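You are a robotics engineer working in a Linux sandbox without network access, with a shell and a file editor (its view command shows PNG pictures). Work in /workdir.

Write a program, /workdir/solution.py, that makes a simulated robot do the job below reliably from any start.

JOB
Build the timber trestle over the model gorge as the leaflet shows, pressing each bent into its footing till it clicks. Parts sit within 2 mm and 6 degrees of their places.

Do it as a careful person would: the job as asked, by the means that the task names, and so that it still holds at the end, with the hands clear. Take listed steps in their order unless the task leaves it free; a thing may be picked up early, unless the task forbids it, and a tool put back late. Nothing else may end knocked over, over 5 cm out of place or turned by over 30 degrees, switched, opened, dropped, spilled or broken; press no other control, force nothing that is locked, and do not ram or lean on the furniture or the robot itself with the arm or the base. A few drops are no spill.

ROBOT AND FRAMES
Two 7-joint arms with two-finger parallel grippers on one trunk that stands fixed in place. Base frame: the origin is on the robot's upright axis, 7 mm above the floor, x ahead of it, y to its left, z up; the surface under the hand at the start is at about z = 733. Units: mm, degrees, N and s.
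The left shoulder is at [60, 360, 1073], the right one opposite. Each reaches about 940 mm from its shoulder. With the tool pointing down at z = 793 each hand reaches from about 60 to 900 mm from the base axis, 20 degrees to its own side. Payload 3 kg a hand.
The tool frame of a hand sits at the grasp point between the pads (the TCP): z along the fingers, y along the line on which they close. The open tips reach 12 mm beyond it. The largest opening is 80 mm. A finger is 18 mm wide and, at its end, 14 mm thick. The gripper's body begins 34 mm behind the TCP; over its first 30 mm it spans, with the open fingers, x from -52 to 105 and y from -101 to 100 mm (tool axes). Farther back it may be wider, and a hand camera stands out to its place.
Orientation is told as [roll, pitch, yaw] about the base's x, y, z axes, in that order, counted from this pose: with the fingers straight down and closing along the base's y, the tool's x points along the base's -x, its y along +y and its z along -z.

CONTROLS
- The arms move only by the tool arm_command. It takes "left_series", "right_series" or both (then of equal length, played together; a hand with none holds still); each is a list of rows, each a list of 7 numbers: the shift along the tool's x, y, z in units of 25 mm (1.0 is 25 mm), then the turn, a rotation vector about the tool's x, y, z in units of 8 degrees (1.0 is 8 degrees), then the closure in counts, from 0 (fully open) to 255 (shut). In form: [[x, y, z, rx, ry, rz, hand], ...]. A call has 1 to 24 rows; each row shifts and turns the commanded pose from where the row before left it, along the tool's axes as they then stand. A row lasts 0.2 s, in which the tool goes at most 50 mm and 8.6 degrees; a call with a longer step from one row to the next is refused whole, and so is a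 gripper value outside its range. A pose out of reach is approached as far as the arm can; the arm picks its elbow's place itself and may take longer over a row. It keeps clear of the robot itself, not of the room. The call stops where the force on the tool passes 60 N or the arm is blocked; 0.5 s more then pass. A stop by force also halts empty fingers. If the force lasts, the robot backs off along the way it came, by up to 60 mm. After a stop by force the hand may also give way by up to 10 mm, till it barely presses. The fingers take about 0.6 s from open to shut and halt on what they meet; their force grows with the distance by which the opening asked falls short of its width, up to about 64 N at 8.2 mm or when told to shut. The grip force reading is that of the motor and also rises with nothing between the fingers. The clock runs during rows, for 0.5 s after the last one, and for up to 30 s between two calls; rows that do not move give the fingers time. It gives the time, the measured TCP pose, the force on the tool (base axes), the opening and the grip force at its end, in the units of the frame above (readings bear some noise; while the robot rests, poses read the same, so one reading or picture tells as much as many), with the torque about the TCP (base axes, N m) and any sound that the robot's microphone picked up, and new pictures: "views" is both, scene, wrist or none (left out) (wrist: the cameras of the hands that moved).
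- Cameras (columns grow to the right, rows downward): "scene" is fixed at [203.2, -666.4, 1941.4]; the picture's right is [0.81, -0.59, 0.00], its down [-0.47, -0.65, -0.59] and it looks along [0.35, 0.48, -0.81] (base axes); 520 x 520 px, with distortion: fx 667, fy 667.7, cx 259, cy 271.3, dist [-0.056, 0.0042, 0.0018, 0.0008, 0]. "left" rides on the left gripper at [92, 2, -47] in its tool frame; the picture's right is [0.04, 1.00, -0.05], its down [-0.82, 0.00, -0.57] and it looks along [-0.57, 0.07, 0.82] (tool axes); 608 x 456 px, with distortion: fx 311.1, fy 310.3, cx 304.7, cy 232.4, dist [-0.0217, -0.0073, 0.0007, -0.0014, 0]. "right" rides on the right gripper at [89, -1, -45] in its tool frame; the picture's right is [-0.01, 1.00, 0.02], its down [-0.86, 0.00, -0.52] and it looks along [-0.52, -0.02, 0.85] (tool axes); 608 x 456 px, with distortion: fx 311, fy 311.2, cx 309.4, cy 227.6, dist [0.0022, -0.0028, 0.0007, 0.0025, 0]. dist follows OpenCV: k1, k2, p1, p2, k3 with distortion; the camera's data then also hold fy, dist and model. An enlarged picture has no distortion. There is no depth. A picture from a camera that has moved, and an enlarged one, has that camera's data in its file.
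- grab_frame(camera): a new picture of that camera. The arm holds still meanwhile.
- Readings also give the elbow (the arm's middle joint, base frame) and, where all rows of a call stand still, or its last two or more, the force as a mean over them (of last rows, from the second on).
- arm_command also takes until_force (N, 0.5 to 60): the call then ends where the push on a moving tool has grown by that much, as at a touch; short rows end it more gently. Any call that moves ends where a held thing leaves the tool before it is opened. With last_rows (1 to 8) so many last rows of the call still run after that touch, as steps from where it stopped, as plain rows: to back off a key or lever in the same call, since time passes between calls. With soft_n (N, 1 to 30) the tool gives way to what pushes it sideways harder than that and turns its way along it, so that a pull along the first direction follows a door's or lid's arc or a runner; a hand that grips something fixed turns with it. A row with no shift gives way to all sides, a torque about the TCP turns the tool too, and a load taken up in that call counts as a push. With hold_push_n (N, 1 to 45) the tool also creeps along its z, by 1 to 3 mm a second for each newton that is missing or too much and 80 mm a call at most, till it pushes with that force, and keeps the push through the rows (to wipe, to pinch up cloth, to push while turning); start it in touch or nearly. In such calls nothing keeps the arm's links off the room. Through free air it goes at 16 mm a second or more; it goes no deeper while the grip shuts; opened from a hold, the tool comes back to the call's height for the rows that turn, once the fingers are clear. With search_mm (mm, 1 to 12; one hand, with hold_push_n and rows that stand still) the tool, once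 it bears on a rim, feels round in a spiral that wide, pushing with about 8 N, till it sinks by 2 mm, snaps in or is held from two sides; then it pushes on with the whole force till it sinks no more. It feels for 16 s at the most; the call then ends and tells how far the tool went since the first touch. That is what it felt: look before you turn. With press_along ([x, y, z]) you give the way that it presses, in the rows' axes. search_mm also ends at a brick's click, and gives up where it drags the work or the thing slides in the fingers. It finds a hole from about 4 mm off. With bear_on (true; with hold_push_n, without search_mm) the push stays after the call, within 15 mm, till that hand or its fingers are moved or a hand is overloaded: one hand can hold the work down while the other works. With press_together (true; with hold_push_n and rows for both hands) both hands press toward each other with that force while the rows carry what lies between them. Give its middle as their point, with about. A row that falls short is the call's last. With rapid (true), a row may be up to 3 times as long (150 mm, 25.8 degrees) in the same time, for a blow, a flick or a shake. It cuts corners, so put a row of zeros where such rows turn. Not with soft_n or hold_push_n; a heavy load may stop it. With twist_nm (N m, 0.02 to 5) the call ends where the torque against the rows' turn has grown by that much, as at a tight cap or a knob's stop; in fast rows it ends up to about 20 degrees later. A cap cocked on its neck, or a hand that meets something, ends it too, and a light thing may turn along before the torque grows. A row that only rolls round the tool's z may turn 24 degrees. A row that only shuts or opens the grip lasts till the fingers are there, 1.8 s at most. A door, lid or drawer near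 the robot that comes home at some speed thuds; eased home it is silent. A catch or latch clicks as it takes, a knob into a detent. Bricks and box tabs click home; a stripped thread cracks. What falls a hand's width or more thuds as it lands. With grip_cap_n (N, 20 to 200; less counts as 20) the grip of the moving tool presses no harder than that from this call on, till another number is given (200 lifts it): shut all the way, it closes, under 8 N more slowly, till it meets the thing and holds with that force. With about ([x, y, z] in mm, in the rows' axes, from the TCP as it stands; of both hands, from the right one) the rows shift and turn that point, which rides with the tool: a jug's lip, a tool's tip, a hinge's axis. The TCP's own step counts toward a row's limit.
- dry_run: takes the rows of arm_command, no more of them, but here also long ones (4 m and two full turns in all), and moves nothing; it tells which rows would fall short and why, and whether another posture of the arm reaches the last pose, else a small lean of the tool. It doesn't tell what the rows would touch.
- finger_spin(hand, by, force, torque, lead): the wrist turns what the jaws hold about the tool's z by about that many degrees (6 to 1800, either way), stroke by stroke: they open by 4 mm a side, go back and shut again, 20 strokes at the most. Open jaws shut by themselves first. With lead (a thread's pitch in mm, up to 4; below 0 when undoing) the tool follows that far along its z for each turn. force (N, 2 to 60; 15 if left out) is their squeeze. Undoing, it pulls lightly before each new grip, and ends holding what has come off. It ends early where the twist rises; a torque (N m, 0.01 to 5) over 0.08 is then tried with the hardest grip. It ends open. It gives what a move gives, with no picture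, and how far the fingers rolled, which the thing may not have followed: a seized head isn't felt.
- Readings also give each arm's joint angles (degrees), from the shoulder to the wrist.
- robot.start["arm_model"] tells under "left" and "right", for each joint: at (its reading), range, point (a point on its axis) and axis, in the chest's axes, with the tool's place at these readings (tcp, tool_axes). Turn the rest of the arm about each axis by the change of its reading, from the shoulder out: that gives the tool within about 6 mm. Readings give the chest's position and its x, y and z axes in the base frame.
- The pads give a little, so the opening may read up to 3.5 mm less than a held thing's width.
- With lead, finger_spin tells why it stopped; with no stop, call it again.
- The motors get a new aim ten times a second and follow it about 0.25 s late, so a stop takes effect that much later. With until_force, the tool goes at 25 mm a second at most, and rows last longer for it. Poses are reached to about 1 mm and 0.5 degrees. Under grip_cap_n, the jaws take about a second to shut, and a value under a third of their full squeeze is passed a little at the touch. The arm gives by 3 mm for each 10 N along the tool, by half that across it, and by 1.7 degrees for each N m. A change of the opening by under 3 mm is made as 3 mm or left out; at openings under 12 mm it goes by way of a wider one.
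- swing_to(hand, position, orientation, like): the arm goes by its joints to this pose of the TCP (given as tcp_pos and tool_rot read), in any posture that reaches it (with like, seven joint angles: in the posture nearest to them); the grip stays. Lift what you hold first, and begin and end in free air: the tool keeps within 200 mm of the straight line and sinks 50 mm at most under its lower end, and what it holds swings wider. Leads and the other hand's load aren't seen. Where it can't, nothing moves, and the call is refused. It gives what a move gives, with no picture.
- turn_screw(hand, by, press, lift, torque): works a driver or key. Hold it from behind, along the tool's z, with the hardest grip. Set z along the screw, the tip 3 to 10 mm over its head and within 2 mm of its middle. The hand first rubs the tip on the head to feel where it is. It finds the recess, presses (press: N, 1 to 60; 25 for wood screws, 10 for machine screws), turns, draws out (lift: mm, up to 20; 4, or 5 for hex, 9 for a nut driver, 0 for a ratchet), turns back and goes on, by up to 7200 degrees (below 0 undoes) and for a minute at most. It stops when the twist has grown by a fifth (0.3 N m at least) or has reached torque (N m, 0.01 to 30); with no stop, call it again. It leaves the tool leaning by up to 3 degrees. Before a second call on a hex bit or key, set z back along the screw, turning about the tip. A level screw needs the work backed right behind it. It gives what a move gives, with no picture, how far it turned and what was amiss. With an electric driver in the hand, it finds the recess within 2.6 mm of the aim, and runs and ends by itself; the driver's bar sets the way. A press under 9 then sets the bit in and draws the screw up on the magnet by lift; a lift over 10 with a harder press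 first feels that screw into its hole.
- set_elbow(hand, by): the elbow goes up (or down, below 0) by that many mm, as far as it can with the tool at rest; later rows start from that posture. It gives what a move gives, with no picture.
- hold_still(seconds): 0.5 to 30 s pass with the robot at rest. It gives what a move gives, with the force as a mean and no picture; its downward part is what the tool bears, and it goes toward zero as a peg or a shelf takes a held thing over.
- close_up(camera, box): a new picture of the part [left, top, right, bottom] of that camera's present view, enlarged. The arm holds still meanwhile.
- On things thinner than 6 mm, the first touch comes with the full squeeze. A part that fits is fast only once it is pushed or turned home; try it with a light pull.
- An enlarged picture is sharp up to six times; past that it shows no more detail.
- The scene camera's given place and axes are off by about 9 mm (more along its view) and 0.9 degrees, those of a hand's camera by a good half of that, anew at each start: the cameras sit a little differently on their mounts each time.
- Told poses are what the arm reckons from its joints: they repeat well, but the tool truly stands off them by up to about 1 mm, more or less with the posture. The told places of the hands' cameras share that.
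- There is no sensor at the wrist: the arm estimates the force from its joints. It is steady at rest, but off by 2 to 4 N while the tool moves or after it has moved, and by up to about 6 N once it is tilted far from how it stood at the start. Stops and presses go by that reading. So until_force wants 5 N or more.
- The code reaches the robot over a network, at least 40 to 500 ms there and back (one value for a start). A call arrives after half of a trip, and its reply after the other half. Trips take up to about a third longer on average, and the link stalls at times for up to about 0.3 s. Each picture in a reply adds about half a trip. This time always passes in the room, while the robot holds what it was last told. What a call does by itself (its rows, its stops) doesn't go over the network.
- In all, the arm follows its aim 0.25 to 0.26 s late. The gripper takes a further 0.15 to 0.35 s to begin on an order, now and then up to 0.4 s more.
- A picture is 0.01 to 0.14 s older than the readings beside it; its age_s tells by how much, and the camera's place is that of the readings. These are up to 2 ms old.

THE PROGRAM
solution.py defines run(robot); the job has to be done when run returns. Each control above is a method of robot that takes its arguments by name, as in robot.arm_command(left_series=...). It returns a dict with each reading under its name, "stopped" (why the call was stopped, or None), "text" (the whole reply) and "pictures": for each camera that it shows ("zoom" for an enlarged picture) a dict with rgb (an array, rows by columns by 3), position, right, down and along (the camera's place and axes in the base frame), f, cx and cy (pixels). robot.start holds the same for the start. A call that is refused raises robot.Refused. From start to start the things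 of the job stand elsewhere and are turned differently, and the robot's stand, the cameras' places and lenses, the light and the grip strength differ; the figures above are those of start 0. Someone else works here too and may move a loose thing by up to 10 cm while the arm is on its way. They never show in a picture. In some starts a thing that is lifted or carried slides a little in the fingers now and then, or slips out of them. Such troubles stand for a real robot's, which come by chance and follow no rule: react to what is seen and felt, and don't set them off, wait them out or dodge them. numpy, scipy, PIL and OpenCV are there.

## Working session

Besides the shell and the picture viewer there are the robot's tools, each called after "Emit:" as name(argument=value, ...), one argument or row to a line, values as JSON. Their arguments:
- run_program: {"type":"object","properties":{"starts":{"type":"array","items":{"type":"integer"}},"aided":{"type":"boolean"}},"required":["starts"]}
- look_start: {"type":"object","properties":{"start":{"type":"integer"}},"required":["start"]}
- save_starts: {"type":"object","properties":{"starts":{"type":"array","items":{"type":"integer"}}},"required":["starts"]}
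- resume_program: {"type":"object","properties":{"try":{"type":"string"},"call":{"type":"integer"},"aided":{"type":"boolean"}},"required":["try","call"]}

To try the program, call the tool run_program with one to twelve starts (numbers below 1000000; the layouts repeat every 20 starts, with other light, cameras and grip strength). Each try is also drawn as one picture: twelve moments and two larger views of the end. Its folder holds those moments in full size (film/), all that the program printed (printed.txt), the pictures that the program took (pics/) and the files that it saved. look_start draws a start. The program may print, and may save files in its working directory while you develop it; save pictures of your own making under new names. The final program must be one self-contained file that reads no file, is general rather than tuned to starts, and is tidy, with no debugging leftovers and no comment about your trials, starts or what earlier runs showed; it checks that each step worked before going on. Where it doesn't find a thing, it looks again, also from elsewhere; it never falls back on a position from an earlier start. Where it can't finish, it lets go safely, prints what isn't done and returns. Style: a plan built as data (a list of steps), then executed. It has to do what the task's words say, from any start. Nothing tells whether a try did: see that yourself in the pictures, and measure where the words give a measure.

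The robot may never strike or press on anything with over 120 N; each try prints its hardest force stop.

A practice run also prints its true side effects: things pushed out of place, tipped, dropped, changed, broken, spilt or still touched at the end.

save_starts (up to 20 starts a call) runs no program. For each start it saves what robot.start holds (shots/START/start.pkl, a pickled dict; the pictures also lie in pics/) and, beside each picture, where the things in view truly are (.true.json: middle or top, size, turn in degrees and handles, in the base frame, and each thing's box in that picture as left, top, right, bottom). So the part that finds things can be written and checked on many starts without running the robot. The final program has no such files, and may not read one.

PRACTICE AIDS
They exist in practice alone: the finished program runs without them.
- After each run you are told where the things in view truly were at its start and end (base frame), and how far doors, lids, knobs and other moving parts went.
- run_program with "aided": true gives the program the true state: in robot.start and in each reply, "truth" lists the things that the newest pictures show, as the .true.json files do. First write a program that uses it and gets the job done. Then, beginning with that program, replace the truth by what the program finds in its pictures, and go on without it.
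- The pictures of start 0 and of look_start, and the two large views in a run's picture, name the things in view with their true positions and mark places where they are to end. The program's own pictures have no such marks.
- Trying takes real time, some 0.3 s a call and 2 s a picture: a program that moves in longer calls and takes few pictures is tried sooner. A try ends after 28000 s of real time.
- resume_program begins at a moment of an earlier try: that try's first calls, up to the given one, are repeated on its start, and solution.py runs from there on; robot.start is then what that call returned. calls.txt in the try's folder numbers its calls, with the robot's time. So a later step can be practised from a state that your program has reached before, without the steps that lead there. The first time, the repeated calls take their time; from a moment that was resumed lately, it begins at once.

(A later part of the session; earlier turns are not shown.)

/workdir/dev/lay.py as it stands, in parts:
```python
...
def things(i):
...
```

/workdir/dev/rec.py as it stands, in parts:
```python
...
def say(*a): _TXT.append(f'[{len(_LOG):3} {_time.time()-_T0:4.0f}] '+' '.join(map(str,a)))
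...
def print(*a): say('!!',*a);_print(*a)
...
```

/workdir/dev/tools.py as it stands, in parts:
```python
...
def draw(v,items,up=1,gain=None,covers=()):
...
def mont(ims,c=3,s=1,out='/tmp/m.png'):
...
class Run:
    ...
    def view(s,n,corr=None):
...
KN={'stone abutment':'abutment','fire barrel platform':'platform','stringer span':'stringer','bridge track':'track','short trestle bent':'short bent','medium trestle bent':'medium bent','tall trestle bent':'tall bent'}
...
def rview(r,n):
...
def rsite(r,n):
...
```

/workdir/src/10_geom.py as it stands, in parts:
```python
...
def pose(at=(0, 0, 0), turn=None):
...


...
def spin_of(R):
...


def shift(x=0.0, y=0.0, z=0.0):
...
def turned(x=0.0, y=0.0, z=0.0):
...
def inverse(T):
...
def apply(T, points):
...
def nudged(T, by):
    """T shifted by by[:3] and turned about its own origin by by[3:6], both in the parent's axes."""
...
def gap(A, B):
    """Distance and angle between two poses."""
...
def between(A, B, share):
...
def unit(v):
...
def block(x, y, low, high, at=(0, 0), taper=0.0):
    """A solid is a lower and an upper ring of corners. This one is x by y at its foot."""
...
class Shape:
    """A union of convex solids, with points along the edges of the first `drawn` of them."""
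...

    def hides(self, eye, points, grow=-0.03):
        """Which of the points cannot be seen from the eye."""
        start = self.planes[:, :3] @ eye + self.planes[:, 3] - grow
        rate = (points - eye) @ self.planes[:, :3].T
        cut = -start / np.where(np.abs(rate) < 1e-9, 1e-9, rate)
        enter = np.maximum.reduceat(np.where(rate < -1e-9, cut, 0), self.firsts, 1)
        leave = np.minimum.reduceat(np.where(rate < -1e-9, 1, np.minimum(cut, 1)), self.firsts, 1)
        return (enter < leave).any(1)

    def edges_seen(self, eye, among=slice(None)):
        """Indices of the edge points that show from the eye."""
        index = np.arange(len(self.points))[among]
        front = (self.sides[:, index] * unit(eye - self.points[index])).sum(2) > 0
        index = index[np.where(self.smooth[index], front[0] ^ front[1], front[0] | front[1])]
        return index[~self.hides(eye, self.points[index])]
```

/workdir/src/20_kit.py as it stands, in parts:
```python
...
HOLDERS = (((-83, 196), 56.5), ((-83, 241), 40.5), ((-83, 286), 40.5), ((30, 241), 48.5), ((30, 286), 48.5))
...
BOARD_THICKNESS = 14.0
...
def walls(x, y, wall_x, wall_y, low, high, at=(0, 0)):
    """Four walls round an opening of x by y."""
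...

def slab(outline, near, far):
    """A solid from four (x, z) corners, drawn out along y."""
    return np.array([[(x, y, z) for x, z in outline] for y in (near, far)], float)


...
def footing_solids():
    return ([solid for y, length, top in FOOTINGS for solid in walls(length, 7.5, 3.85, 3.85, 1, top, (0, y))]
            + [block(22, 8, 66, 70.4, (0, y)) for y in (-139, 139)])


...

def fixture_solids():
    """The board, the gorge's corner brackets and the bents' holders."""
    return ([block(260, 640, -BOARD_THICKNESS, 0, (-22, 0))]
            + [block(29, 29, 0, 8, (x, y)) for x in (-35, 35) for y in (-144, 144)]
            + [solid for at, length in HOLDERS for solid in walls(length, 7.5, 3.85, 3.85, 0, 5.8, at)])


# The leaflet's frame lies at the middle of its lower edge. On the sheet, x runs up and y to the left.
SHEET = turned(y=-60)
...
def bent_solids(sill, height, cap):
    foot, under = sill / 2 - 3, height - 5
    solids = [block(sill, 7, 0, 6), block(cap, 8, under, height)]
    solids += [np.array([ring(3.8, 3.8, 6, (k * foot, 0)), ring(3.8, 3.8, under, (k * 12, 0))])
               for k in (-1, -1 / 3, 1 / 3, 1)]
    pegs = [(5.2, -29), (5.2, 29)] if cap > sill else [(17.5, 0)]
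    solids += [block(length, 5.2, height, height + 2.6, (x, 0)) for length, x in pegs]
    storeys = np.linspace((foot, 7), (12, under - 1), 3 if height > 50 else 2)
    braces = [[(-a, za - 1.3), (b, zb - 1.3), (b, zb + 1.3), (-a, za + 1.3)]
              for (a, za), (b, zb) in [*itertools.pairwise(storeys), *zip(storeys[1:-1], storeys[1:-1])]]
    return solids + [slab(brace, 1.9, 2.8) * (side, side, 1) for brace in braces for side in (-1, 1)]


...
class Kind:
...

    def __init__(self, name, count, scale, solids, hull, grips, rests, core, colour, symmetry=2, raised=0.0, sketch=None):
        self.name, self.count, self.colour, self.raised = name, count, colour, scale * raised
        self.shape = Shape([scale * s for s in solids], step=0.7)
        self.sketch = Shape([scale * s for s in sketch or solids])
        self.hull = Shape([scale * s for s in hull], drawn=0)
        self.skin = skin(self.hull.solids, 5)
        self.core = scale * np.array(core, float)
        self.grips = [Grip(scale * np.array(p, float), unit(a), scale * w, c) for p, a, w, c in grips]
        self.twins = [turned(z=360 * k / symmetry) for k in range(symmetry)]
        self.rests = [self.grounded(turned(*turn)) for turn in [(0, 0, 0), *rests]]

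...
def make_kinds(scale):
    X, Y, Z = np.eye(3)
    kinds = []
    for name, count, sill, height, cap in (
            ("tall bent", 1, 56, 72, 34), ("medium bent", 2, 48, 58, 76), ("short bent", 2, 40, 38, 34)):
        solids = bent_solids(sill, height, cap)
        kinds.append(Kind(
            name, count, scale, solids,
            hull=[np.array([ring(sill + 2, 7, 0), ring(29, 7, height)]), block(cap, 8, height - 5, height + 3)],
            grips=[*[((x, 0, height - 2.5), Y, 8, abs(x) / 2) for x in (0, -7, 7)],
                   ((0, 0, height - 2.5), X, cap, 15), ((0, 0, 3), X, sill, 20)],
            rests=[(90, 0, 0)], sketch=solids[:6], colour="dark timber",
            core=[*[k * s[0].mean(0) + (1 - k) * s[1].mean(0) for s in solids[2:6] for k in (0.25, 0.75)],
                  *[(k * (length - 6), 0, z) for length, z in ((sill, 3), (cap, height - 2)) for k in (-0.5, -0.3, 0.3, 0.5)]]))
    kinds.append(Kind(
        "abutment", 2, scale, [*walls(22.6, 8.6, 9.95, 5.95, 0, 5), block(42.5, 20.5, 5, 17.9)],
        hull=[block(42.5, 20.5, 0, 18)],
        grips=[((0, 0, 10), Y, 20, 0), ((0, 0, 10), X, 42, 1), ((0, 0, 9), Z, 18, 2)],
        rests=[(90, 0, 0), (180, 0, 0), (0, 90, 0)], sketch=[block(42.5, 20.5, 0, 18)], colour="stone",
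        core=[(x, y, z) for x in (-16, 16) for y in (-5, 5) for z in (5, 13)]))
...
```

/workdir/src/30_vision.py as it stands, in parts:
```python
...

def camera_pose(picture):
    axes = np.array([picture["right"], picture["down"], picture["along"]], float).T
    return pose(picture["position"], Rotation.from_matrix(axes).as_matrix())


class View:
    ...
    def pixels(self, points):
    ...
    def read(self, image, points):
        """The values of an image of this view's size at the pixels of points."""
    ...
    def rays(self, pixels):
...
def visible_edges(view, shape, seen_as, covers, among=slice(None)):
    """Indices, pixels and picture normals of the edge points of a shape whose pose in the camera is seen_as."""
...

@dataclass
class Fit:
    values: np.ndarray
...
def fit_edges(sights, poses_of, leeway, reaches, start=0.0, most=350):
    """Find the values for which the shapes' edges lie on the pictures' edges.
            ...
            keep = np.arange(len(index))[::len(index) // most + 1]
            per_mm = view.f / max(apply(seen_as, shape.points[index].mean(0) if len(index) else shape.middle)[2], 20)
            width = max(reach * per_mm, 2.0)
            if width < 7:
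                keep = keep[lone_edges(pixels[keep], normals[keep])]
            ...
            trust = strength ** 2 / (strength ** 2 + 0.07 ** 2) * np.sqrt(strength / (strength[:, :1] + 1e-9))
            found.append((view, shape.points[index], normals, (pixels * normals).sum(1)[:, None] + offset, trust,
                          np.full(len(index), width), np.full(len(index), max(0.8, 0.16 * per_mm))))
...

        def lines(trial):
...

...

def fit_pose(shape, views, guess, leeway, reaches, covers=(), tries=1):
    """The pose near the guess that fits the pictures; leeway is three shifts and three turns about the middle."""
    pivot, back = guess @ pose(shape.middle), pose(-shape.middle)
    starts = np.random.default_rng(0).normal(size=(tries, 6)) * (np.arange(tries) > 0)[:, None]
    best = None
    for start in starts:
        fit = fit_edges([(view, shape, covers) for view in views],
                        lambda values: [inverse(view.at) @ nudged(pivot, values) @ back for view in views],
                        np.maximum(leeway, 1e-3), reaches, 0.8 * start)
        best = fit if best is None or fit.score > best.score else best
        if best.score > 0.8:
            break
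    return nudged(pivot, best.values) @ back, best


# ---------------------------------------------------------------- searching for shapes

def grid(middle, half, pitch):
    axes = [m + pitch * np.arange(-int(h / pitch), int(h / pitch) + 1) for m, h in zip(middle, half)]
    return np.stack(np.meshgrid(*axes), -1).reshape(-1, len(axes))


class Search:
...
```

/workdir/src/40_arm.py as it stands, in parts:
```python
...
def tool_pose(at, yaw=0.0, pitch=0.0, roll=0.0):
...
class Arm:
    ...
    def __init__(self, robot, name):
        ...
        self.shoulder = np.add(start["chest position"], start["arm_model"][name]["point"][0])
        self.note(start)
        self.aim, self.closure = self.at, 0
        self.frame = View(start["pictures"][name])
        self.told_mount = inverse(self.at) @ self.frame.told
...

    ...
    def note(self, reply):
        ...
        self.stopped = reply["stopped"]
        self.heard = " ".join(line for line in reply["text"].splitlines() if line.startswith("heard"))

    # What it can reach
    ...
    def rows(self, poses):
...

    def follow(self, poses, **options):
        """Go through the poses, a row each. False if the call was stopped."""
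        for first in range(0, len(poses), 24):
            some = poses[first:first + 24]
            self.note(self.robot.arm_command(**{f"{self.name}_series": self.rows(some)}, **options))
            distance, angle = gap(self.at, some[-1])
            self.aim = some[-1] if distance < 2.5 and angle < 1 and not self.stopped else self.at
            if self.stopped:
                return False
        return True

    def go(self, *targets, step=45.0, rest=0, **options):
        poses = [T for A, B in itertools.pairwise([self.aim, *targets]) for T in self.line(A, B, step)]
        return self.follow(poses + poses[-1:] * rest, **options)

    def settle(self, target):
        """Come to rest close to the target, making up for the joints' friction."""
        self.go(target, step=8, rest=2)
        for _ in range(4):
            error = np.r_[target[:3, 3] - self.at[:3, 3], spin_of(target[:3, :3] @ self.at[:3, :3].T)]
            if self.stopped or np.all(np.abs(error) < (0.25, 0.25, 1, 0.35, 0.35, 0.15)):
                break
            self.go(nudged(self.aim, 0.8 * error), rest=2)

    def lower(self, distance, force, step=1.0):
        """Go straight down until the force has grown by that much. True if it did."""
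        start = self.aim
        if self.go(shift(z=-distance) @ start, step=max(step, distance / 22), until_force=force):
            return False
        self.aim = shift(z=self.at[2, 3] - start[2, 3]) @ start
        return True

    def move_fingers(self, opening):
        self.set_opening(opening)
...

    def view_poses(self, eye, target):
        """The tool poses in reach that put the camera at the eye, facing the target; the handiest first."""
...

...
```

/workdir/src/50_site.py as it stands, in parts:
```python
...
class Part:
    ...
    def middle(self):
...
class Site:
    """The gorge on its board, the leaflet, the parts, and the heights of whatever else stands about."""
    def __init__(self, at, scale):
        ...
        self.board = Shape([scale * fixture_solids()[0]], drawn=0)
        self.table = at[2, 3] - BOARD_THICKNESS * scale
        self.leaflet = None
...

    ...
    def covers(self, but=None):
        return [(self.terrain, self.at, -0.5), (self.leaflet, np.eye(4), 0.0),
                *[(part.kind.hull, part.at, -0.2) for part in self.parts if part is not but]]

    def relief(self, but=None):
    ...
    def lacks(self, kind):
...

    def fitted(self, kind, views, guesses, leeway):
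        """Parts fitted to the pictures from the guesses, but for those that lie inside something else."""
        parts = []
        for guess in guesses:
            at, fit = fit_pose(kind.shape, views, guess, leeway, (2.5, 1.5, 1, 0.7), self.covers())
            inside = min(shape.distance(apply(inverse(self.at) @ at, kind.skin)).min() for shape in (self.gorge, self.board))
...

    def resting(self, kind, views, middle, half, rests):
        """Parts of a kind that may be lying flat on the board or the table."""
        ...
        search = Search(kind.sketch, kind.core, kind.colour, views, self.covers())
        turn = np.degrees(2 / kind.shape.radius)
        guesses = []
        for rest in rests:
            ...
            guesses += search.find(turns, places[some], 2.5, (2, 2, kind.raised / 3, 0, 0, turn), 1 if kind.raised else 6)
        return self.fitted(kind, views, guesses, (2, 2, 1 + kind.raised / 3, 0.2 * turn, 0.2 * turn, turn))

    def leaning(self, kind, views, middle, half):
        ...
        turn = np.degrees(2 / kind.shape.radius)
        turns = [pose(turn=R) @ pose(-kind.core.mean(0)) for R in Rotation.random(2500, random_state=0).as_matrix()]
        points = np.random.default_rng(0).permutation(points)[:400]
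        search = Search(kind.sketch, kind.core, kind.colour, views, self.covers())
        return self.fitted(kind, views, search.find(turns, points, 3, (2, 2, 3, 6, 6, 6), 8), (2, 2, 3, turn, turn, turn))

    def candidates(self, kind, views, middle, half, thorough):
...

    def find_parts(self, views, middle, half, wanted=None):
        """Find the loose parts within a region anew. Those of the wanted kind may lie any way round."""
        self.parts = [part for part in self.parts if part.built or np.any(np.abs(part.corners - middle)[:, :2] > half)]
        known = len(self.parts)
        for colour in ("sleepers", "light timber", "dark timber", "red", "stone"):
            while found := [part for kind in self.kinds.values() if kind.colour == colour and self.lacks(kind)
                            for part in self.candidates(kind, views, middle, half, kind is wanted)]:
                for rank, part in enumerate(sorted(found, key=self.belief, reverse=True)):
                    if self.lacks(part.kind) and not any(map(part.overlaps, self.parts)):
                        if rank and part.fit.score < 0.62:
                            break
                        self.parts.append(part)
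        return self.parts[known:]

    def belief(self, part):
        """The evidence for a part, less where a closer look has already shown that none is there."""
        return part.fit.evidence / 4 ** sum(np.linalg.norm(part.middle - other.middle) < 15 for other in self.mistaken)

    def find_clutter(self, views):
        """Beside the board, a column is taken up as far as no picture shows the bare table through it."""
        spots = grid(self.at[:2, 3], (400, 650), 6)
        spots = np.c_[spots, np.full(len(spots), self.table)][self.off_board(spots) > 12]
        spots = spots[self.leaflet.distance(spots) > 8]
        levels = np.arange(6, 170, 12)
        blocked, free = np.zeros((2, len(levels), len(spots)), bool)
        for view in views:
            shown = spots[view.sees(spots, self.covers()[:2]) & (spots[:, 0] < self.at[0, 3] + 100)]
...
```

```bash
cd /workdir && python3 - <<'EOF'
import re
def sub(f,a,b,n=1):
    s=open(f).read();assert s.count(a)>=1,(f,a);open(f,'w').write(s.replace(a,b) if n==0 else s.replace(a,b,n))
open('dev/sub.py','w').write('''def sub(f,a,b):
    import glob
    f=glob.glob('/workdir/src/%s*.py'%f)[0] if f.isdigit() else f
    s=open(f).read();assert s.count(a)==1,(f,s.count(a),a);open(f,'w').write(s.replace(a,b))
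def between_(f,a,b,new):
    "replace from the start of a up to (not including) b"
    import glob
    f=glob.glob('/workdir/src/%s*.py'%f)[0] if f.isdigit() else f
    s=open(f).read();assert s.count(a)==1,(f,s.count(a),a);i=s.index(a);j=s.index(b,i+1) if b else len(s);open(f,'w').write(s[:i]+new+s[j:])
''')
exec(open('dev/sub.py').read())
sub('20','''def slab(outline''','''def peg(x, y, low, high, at=(0, 0)):
    return [block(x, y, low, high - 1.5, at), block(x, y, high - 1.5, high, at, taper=1)]


def slab(outline''')
sub('20','''            + [block(22, 8, 66, 70.4, (0, y)) for y in (-139, 139)])''','''            + [solid for y in (-139, 139) for solid in peg(22, 8, 66.2, 70.5, (0, y))])''')
sub('20','''[(17.5, 0)]
    solids += [block(length, 5.2, height, height + 2.6, (x, 0)) for length, x in pegs]''','''[(18, 0)]
    solids += [solid for length, x in pegs for solid in peg(length, 5.2, height, height + 3.5, (x, 0))]''')
sub('20','height - 5, height + 3)]','height - 5, height + 3.5)]')
between_('10','''    def hides(self''','''    def edges_seen''','''    def hides(self, eye, points, grow=-0.03):
        """Which of the points cannot be seen from the eye."""
        hidden = np.linalg.norm(np.cross(unit(points - eye), self.middle - eye), axis=1) < self.radius + 2
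        if hidden.any():
            start = np.float32(self.planes[:, :3] @ eye + self.planes[:, 3] - grow)
            rate = np.float32(points[hidden] - eye) @ np.float32(self.planes[:, :3].T)
            cut = -start / np.where(np.abs(rate) < 1e-6, 1e-6, rate)
            enter = np.maximum.reduceat(np.where(rate < -1e-6, cut, 0), self.firsts, 1)
            leave = np.minimum.reduceat(np.where(rate < -1e-6, 1, np.minimum(cut, 1)), self.firsts, 1)
            hidden[hidden] = (enter < leave).any(1)
        return hidden

''')
between_('30','def fit_pose(','''# ---------------------------------------------------------------- searching''','''def fit_pose(shape, views, guess, leeway, reaches, covers=(), tries=1):
    """The pose near the guess that fits the pictures; leeway is three shifts and three turns about the middle.

    Each of several cameras may stand a little beside its reckoned place.
    """
    pivot, back = guess @ pose(shape.middle), pose(-shape.middle)
    leeway = np.maximum([*leeway, *[WOBBLE * (len(views) > 1)] * 2 * len(views)], 1e-3)

    def poses_of(values):
        at = nudged(pivot, values) @ back
        return [shift(*aside) @ inverse(view.at) @ at for view, aside in zip(views, values[6:].reshape(-1, 2))]

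    best = None
    for start in np.random.default_rng(0).normal(size=(tries, len(leeway))) * (np.arange(tries) > 0)[:, None]:
        fit = fit_edges([(view, shape, covers) for view in views], poses_of, leeway, reaches, 0.8 * start)
        best = fit if best is None or fit.score > best.score else best
        if best.score > 0.8:
            break
    return nudged(pivot, best.values) @ back, best


''')
sub('30','''

def camera_pose''','''WOBBLE = 0.6


def camera_pose''')
EOF
sed -n 1,16p src/30_vision.py
cat > dev/t14.py <<'EOF'
exec(open('/workdir/dev/tools.py').read());import time
r=Run('/workdir/runs/012_start2')
T=[t for t in things(2) if t['name'] in KN]
for n,k,m in ((19,'tall bent',(599,166,790)),(22,'tall bent',(599,166,790)),(41,'medium bent',(700,235,790)),(68,'short bent',(595,275,780)),(71,'short bent',(595,275,780)),(171,'abutment',(809,-240,750))):
    S0=rsite(r,n);S=Site(pose((663.4,-10.2,755.6))@turned(z=-2.5),.9833);S.leaflet=S0.leaflet
    V=[rview(r,i) for i in range(n,n+3)];t0=time.time()
    for kk in S.kinds.values():
        if kk.colour!=S.kinds[k].colour: continue
        C=sorted(S.candidates(kk,V,np.array(m),(90,90),False),key=lambda p:-p.fit.evidence)
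        print(n,kk.name,' '.join(f"{p.fit.score:.2f}/{p.fit.evidence:.0f}({min(np.linalg.norm(p.middle-t['centre']) for t in T if KN[t['name']]==kk.name):.0f})" for p in C),np.array(C[0].fit.scores) if C else '',C[0].fit.values[6:] if C else '')
    print(f'{time.time()-t0:.1f}s')
EOF
python3 dev/t14.py
```

```text
# ---------------------------------------------------------------- pictures

# Middle and half width of each colour's tones, counted from the grey of the footings.
COLOURS = {
    "grass": ((-0.4, -0.06, 0.34), (0.8, 0.1, 0.18)),
    "stone": ((0.0, -0.01, 0.0), (0.6, 0.04, 0.07)),
    "dark timber": ((-0.95, 0.18, 0.22), (0.6, 0.07, 0.15)),
    "light timber": ((-0.25, 0.25, 0.34), (0.36, 0.1, 0.16)),
    "sleepers": ((-0.75, 0.07, 0.04), (0.36, 0.06, 0.1)),
    "red": ((-0.4, 0.85, 0.4), (0.8, 0.45, 0.5)),
}
WOBBLE = 0.6


def camera_pose(picture):
    axes = np.array([picture["right"], picture["down"], picture["along"]], float).T
19 tall bent 0.57/1258(1) 0.56/1221(1) 0.56/1183(1) [0.58 0.49 0.71] [ 0.59 -0.27  0.39  0.22  0.46  0.21]
19 medium bent   
19 short bent   
2.4s
22 tall bent 0.66/1893(1) 0.64/1824(1) 0.47/924(2) [0.63 0.62 0.75] [ 0.99 -0.25  0.43  0.25  0.57  0.32]
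22 medium bent 0.53/790(1) 0.50/708(1) [0.36 0.72 0.48] [ 0.63  0.26  0.38 -0.    0.5   0.61]
22 short bent 0.42/304(83) [0.51 0.38 0.35] [-0.19  0.22 -0.3   0.32 -0.31 -0.28]
2.7s
41 tall bent   
41 medium bent 0.69/1724(1) 0.67/1659(1) 0.62/1414(2) 0.63/1404(2) 0.55/1069(4) [0.59 0.73 0.74] [ 0.83 -0.32  0.44  0.05  0.66  0.43]
41 short bent   
2.3s
68 tall bent   
68 medium bent   
68 short bent 0.53/572(2) 0.51/529(2) 0.50/510(2) [0.47 0.54 0.6 ] [-0.37  0.07  0.4  -0.54 -0.2   0.53]
1.2s
71 tall bent   
71 medium bent   
71 short bent 0.55/548(1) 0.55/537(1) 0.47/364(3) 0.45/326(2) [0.35 0.68 0.76] [-0.08  0.55  0.1  -0.48  0.47  0.71]
1.5s
171 abutment 0.80/479(0) 0.87/418(1) 0.67/413(1) 0.67/378(1) 0.58/340(1) 0.57/327(1) 0.55/235(6) 0.47/201(1) 0.47/158(6) [0.61 0.85 0.97] [-0.46 -0.66 -0.63 -0.32 -0.82  0.36]
2.3s
```

```bash
cd /workdir && python3 - <<'EOF'
exec(open('dev/sub.py').read())
sub('20','''raised=0.0, sketch=None):''','''raised=0.0, sketch=None,
                 drawn=None):''')
sub('20','''for s in solids], step=0.7)''','''for s in solids], drawn, 0.7)''')
sub('20','''sketch=solids[:6], colour''','''sketch=solids[:6], drawn=6, colour''')
EOF
python3 dev/t14.py | grep -v 'bent *$'
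echo; sed -i 's/(2.5, 1.5, 1, 0.7), self.covers())/(2.5, 2, 1.5, 1.5, 1, 0.7), self.covers())/' src/50_site.py;  python3 dev/t14.py | grep -v 'bent *$'
```

```text
19 tall bent 0.67/1016(1) 0.67/1012(1) [0.81 0.46 0.86] [ 0.63 -0.41  0.5   0.22  0.53  0.24]
19 short bent 0.48/286(81) 0.40/160(83) [0.38 0.42 0.76] [-0.36 -0.25  0.13  0.02 -0.25 -0.16]
2.4s
22 tall bent 0.66/1116(1) 0.63/1047(1) 0.51/654(2) [0.6  0.66 0.75] [ 1.02 -0.28  0.47  0.35  0.5   0.32]
22 medium bent 0.67/820(1) 0.57/592(1) 0.46/343(12) [0.5  0.9  0.54] [ 0.98 -0.37  0.65  0.28  0.63  0.48]
22 short bent 0.46/278(83) [0.45 0.41 0.53] [0.62 0.12 0.22 0.23 0.45 0.23]
2.4s
41 medium bent 0.75/1266(1) 0.74/1226(1) 0.68/1037(2) 0.67/1032(2) 0.60/816(4) 0.40/289(1) [0.71 0.68 0.93] [ 0.85 -0.29  0.46  0.05  0.7   0.39]
2.2s
68 short bent 0.52/385(2) 0.52/371(2) 0.50/344(2) [0.44 0.56 0.61] [-0.4   0.07  0.42 -0.52 -0.26  0.53]
1.2s
71 short bent 0.58/411(1) 0.56/386(1) 0.55/357(3) 0.53/350(2) [0.39 0.69 0.78] [ 0.04  0.34  0.09  0.56 -0.33  0.08]
1.3s
171 abutment 0.80/479(0) 0.87/418(1) 0.67/413(1) 0.67/378(1) 0.58/340(1) 0.57/327(1) 0.55/235(6) 0.47/201(1) 0.47/158(6) [0.61 0.85 0.97] [-0.46 -0.66 -0.63 -0.32 -0.82  0.36]
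2.5s

19 tall bent 0.66/1008(1) 0.66/999(1) 0.65/955(1) [0.81 0.46 0.86] [ 0.67 -0.51  0.39  0.22  0.46  0.32]
19 short bent 0.48/280(81) 0.42/200(79) 0.42/192(83) 0.42/185(79) [0.36 0.41 0.79] [-0.38 -0.15  0.06 -0.01 -0.25 -0.15]
3.3s
22 tall bent 0.66/1130(1) 0.64/1067(1) 0.50/637(2) 0.45/468(2) [0.6  0.67 0.75] [ 1.03 -0.29  0.47  0.35  0.51  0.32]
22 medium bent 0.66/802(1) 0.57/593(1) 0.45/313(12) [0.48 0.9  0.54] [ 0.97 -0.36  0.65  0.27  0.63  0.49]
22 short bent 0.47/298(83) [0.45 0.43 0.56] [0.69 0.09 0.26 0.27 0.48 0.24]
3.3s
41 medium bent 0.75/1260(1) 0.74/1235(1) 0.74/1234(1) 0.68/1025(2) 0.66/1020(2) 0.60/815(4) [0.71 0.69 0.92] [ 0.84 -0.28  0.46  0.04  0.69  0.4 ]
3.1s
68 short bent 0.63/576(2) 0.52/382(2) 0.52/372(2) 0.50/343(2) [0.65 0.6  0.62] [ 0.86 -0.44  0.46 -0.27  0.91  0.46]
1.6s
71 short bent 0.66/531(2) 0.57/397(1) 0.55/375(1) 0.55/370(3) [0.53 0.73 0.81] [ 0.8  -0.15  0.88 -0.19  0.46  0.31]
1.7s
171 abutment 0.80/482(0) 0.88/427(1) 0.66/406(1) 0.68/382(1) 0.58/338(1) 0.57/328(1) 0.57/325(1) 0.55/235(6) 0.46/154(6) [0.61 0.86 0.97] [-0.48 -0.69 -0.62 -0.36 -0.86  0.35]
3.2s
```

```bash
cd /workdir && cat > dev/t15.py <<'EOF'
exec(open('/workdir/dev/tools.py').read());import time
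r=Run('/workdir/runs/012_start2');n=71
S0=rsite(r,n);S=Site(pose((663.4,-10.2,755.6))@turned(z=-2.5),.9833);S.leaflet=S0.leaflet
V=[rview(r,i) for i in range(n,n+3)];kk=S.kinds['short bent']
C=sorted(S.candidates(kk,V,np.array((595,275,780)),(90,90),False),key=lambda p:-p.fit.evidence)
I=[]
for p in C[:2]:
    print(p.at[:3,3],spin_of(p.at),p.fit.scores)
    for v in V:
        u=(v.pixels(p.middle)*2).astype(int);im=draw(v,[],2)
        i,px,nn=visible_edges(v,kk.shape,inverse(v.at)@p.at,())
        for q in (px+.5)*2-.5: cv2.circle(im,tuple(q.round().astype(int).tolist()),1,(0,255,255),-1)
        I.append(im[max(0,u[1]-170):u[1]+170,u[0]-170:u[0]+170])
mont(I,3,1)
EOF
python3 dev/t15.py
```

```text
[595.24 273.41 754.92] [  0.26   1.03 177.99] [np.float64(0.5263157894736842), np.float64(0.7282608695652174), np.float64(0.8113207547169812)]
[595.68 274.21 756.7 ] [-0.53  0.27 -2.05] [np.float64(0.37638828797796653), np.float64(0.6841360676757213), np.float64(0.7716535433070866)]
```

View /tmp/m.png

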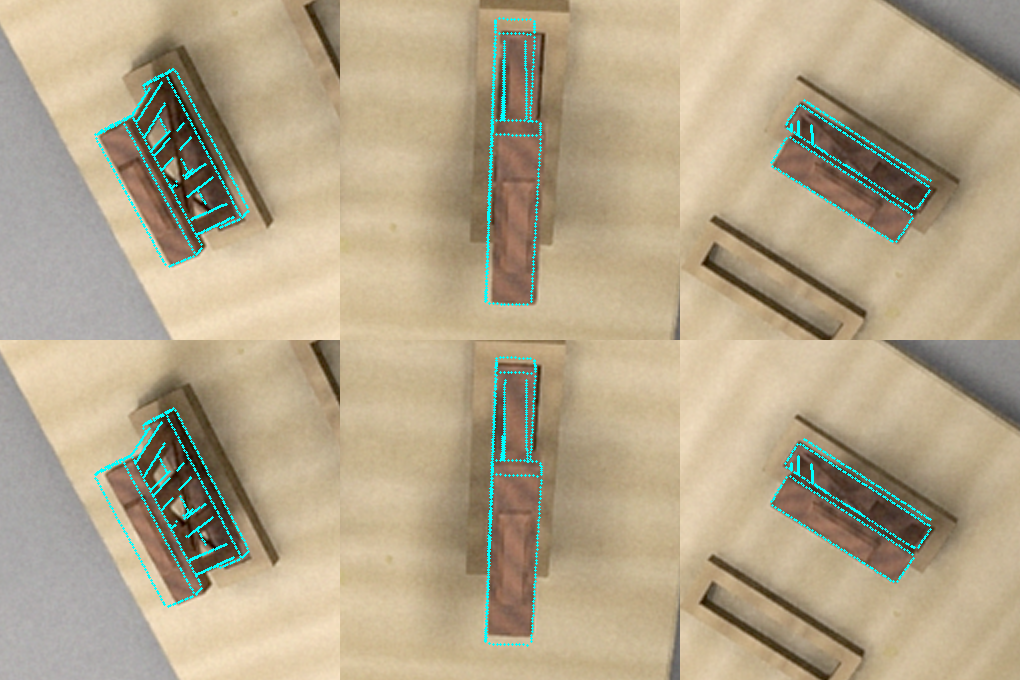

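```bash
cd /workdir && python3 - <<'EOF'
exec(open('dev/sub.py').read())
sub('30','''@dataclass
class Fit:''','''def on_outline(view, shape, seen_as, pixels, normals):
    """Which edge points have the shape on one side only."""
    back = np.linalg.inv(view.at @ seen_as)
    one, two = (shape.hides(apply(back, view.at[:3, 3]), apply(back, view.at[:3, 3] + 2000 * view.rays(pixels + k * normals)))
                for k in (-2, 2))
    return one ^ two


@dataclass
class Fit:''')
sub('30','''            found.append((view, shape''','''            if reach > 1.2 and (outer := on_outline(view, shape, seen_as, pixels, normals)).mean() > 0.1:
                trust[~outer] *= INNER
            found.append((view, shape''')
sub('30','WOBBLE = 0.6\n','WOBBLE = 0.6\nINNER = 0.15\n')
sub('50','''        self.table = at''','''        self.holders = [Shape([scale * solid for solid in holder], drawn=0) for holder in holder_solids()]
        self.table = at''')
sub('50','''(self.leaflet, np.eye(4), 0.0),
''','''(self.leaflet, np.eye(4), 0.0),
                *[(holder, self.at, -0.6) for holder in self.holders],
''')
between_('20','def fixture_solids','# The leaflet','''def holder_solids():
    return [walls(length, 7.5, 3.85, 3.85, -2, 5.8, at) for at, length in HOLDERS]


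def fixture_solids():
    """The board, the gorge's corner brackets and the bents' holders."""
    return [block(260, 640, -BOARD_THICKNESS, 0, (-22, 0)),
            *[block(29, 29, 0, 8, (x, y)) for x in (-35, 35) for y in (-144, 144)], *itertools.chain(*holder_solids())]


''')
EOF
cat > dev/t16.py <<'EOF'
exec(open('/workdir/dev/tools.py').read());import time,warnings;warnings.simplefilter('ignore')
r=Run('/workdir/runs/012_start2')
T=[t for t in things(2) if t['name'] in KN]
cases=[]
for n,k,m in ((19,'tall bent',(599,166,790)),(22,'medium bent',(691,255,790)),(41,'medium bent',(707,220,790)),(68,'short bent',(595,275,780)),(71,'short bent',(595,275,780)),(171,'abutment',(809,-240,750)),(19,'platform',(538,120,760)),(185,'stringer',(600,-250,760))):
    S0=rsite(r,n);S=Site(pose((663.4,-10.2,755.6))@turned(z=-2.5),.9833);S.leaflet=S0.leaflet
    t=min([t for t in T if KN[t['name']]==k],key=lambda t:np.linalg.norm(np.array(t['centre'])-m))
    cases.append((S,[rview(r,i) for i in range(n,n+3)],S.kinds[k],pose((*t['centre'][:2],t['foot_top_z'][0]))@turned(z=t['yaw']+90)))
for INNER,reaches in eval(sys.argv[1]):
    t0=time.time();o=[]
    for S,V,k,P in cases:
        turn=np.degrees(2/k.shape.radius);lw=np.array((2,2,1,.2*turn,.2*turn,turn))
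        sc=np.array([fit_pose(k.shape,V,nudged(P,d*lw*.7),lw,reaches,S.covers())[1].score for d in np.random.default_rng(1).normal(size=(10,6))])
        o.append(f'{sc.max():.2f}/{np.median(sc):.2f}/{(sc>sc.max()-.05).sum()}')
    print(INNER,reaches,*o,f'{time.time()-t0:.0f}s')
EOF
python3 dev/t16.py '[(1,(2.5,1.5,1,.7)),(.15,(2.5,1.5,1,.7)),(.15,(4,2.5,1.5,1,.7)),(.05,(4,2.5,1.5,1,.7)),(1,(4,2.5,1.5,1,.7))]'
```

```text
1 (2.5, 1.5, 1, 0.7) 0.67/0.55/4 0.63/0.60/8 0.77/0.68/4 0.66/0.60/5 0.71/0.56/4 0.83/0.80/8 0.83/0.82/6 0.93/0.92/7 9s
0.15 (2.5, 1.5, 1, 0.7) 0.68/0.56/4 0.65/0.58/4 0.77/0.75/7 0.68/0.59/5 0.71/0.61/4 0.83/0.80/8 0.84/0.80/5 0.93/0.92/7 8s
0.15 (4, 2.5, 1.5, 1, 0.7) 0.67/0.65/9 0.61/0.59/8 0.77/0.75/9 0.67/0.64/8 0.71/0.69/9 0.83/0.82/10 0.84/0.83/9 0.93/0.92/7 10s
0.05 (4, 2.5, 1.5, 1, 0.7) 0.67/0.65/9 0.63/0.60/7 0.77/0.75/9 0.68/0.64/8 0.71/0.70/9 0.82/0.79/10 0.84/0.83/9 0.93/0.93/7 10s
1 (4, 2.5, 1.5, 1, 0.7) 0.68/0.63/5 0.67/0.60/2 0.77/0.75/7 0.70/0.64/4 0.71/0.67/5 0.83/0.82/9 0.84/0.83/9 0.93/0.92/7 10s
```

```bash
cd /workdir && python3 - <<'EOF'
exec(open('dev/sub.py').read())
sub('30','trust[~outer] *= INNER','trust[~outer] *= 0.15')
sub('30','INNER = 0.15\n','')
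sub('50','(2.5, 2, 1.5, 1.5, 1, 0.7), self.covers())','(4, 2.5, 1.5, 1, 0.7), self.covers())')
# arm
sub('40','''        self.note(start)
        self.aim, self.closure = self.at, 0
''','''        self.clicks = 0
        self.note(start)
        self.aim, self.closure, self.lag = self.at, 0, np.zeros(6)
''')
sub('40','''        self.heard = " ".join(line for line in reply["text"].splitlines() if line.startswith("heard"))
''','''        self.clicks += any(line.startswith("heard") and ("snap" in line or "click" in line)
                           for line in reply["text"].splitlines())
''')
between_('40','    def follow(','    def lower(','''    def follow(self, poses, **options):
        """Go through the poses, a row each. False if the call was stopped."""
        for first in range(0, len(poses), 24):
            some = poses[first:first + 24]
            self.note(self.robot.arm_command(**{f"{self.name}_series": self.rows(some)}, **options))
            distance, angle = gap(self.at, some[-1])
            rested = len(some) > 3 and some[-4] is some[-1]
            self.aim = self.at if self.stopped or (rested and (distance > 2.5 or angle > 1.2)) else some[-1]
            if self.stopped:
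                return False
        return True

    def go(self, *targets, step=45.0, rest=0, **options):
        """Go through the targets; with rows of rest, ease into the last one."""
        poses = [self.aim, *(T for A, B in itertools.pairwise([self.aim, *targets]) for T in self.line(A, B, step))]
        if rest:
            poses[-1:] = [*(between(*poses[-2:], share) for share in (0.55, 0.85)), *poses[-1:] * (rest + 1)]
        return self.follow(poses[1:], **options)

    def settle(self, target):
        """Come down to the target. The joints' friction leaves the same lag each time, which is made up for."""
        for _ in range(4):
            aim = nudged(target, self.lag)
            above = shift(z=5) @ aim
            if not self.follow([*self.line(self.aim, above, 8), above, *self.line(above, aim, 1.3), aim]):
                return
            error = np.r_[target[:3, 3] - self.at[:3, 3], spin_of(target[:3, :3] @ self.at[:3, :3].T)]
            self.lag = np.clip(self.lag + 0.9 * error, -3, 3)
            say('     settle', error, self.lag)
            if np.all(np.abs(error) < (0.25, 0.25, 0.8, 0.3, 0.3, 0.2)):
                return

''')
sub('40','''    def view_poses(''','''    def facing(self, target, distance, yaw, pitch, roll):
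        """The tool pose of that attitude in which the camera faces the target from that distance."""
        turn = tool_pose((0, 0, 0), yaw, pitch, roll)
        return pose(target - apply(turn @ self.mount @ turned(x=6), (0, 0, distance))) @ turn

    def view_poses(''')
# site
between_('50','    def fitted(','    def resting(','''    def fitted(self, kind, views, guesses, askew=False):
        """Parts fitted to the pictures from the guesses, but for those that lie inside something else."""
        turn, parts = np.degrees(2 / kind.shape.radius), []
        leeway = (2, 2, 3, turn, turn, turn) if askew else (2, 2, 0.7 + kind.raised / 3, 0.2 * turn, 0.2 * turn, turn)
        for guess in guesses:
            at, fit = fit_pose(kind.shape, views, guess, leeway, (4, 2.5, 1.5, 1, 0.7), self.covers())
            inside = min(shape.distance(apply(inverse(self.at) @ at, kind.skin)).min() for shape in (self.gorge, self.board))
            part = Part(kind, at, fit)
            if inside > -4 and fit.score > 0.4 and not any(map(part.overlaps, self.parts)):
                parts.append(part)
        return parts

''')
sub('50','''guesses, (2, 2, 1 + kind.raised / 3, 0.2 * turn, 0.2 * turn, turn))''','guesses)')
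sub('50','''        turn = np.degrees(2 / kind.shape.radius)
        turns = [pose(turn=R)''','''        turns = [pose(turn=R)''')
sub('50','8), (2, 2, 3, turn, turn, turn))','8), askew=True)')
between_('50','    def find_parts(','    def belief(','''    def find_parts(self, views, middle, half, wanted=None):
        """Find the loose parts within a region anew. Those of the wanted kind may lie any way round."""
        former = [part for part in self.parts if not part.built and np.all(np.abs(part.corners - middle)[:, :2] < half)]
        self.parts = [part for part in self.parts if part not in former]
        known = len(self.parts)
        for colour in ("sleepers", "light timber", "dark timber", "red", "stone"):
            hints = [again for part in former if part.kind.colour == colour
                     for again in self.fitted(part.kind, views, [part.at], part.at[2, 3] > self.at[2, 3] + 10)]
            if wanted and wanted.colour != colour:
                self.admit([part for part in hints if part.fit.score > 0.55])
            while self.admit(hints + [part for kind in self.kinds.values() if kind.colour == colour and self.lacks(kind)
                                      for part in self.candidates(kind, views, middle, half, kind is wanted)]):
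                pass
        return self.parts[known:]

    def admit(self, candidates):
        """Take on the best candidate, and further ones as long as they are clear. True if any was taken."""
        known = len(self.parts)
        for part in sorted(candidates, key=self.belief, reverse=True):
            if self.lacks(part.kind) and not any(map(part.overlaps, self.parts)):
                if len(self.parts) > known and part.fit.score < 0.62:
                    break
                self.parts.append(part)
        return len(self.parts) > known

''')
EOF
grep -n "overlaps" -A4 src/50_site.py | head -8
```

```text
20:    def overlaps(self, other):
21-        return any(a.kind.hull.distance(apply(inverse(a.at) @ b.at, b.kind.skin)).min() < -1.5
22-                   or a.kind.hull.distance(apply(inverse(a.at), [b.middle]))[0] < 0
23-                   for a, b in ((self, other), (other, self)))
24-
--
117:            if inside > -4 and fit.score > 0.4 and not any(map(part.overlaps, self.parts)):
118-                parts.append(part)
```

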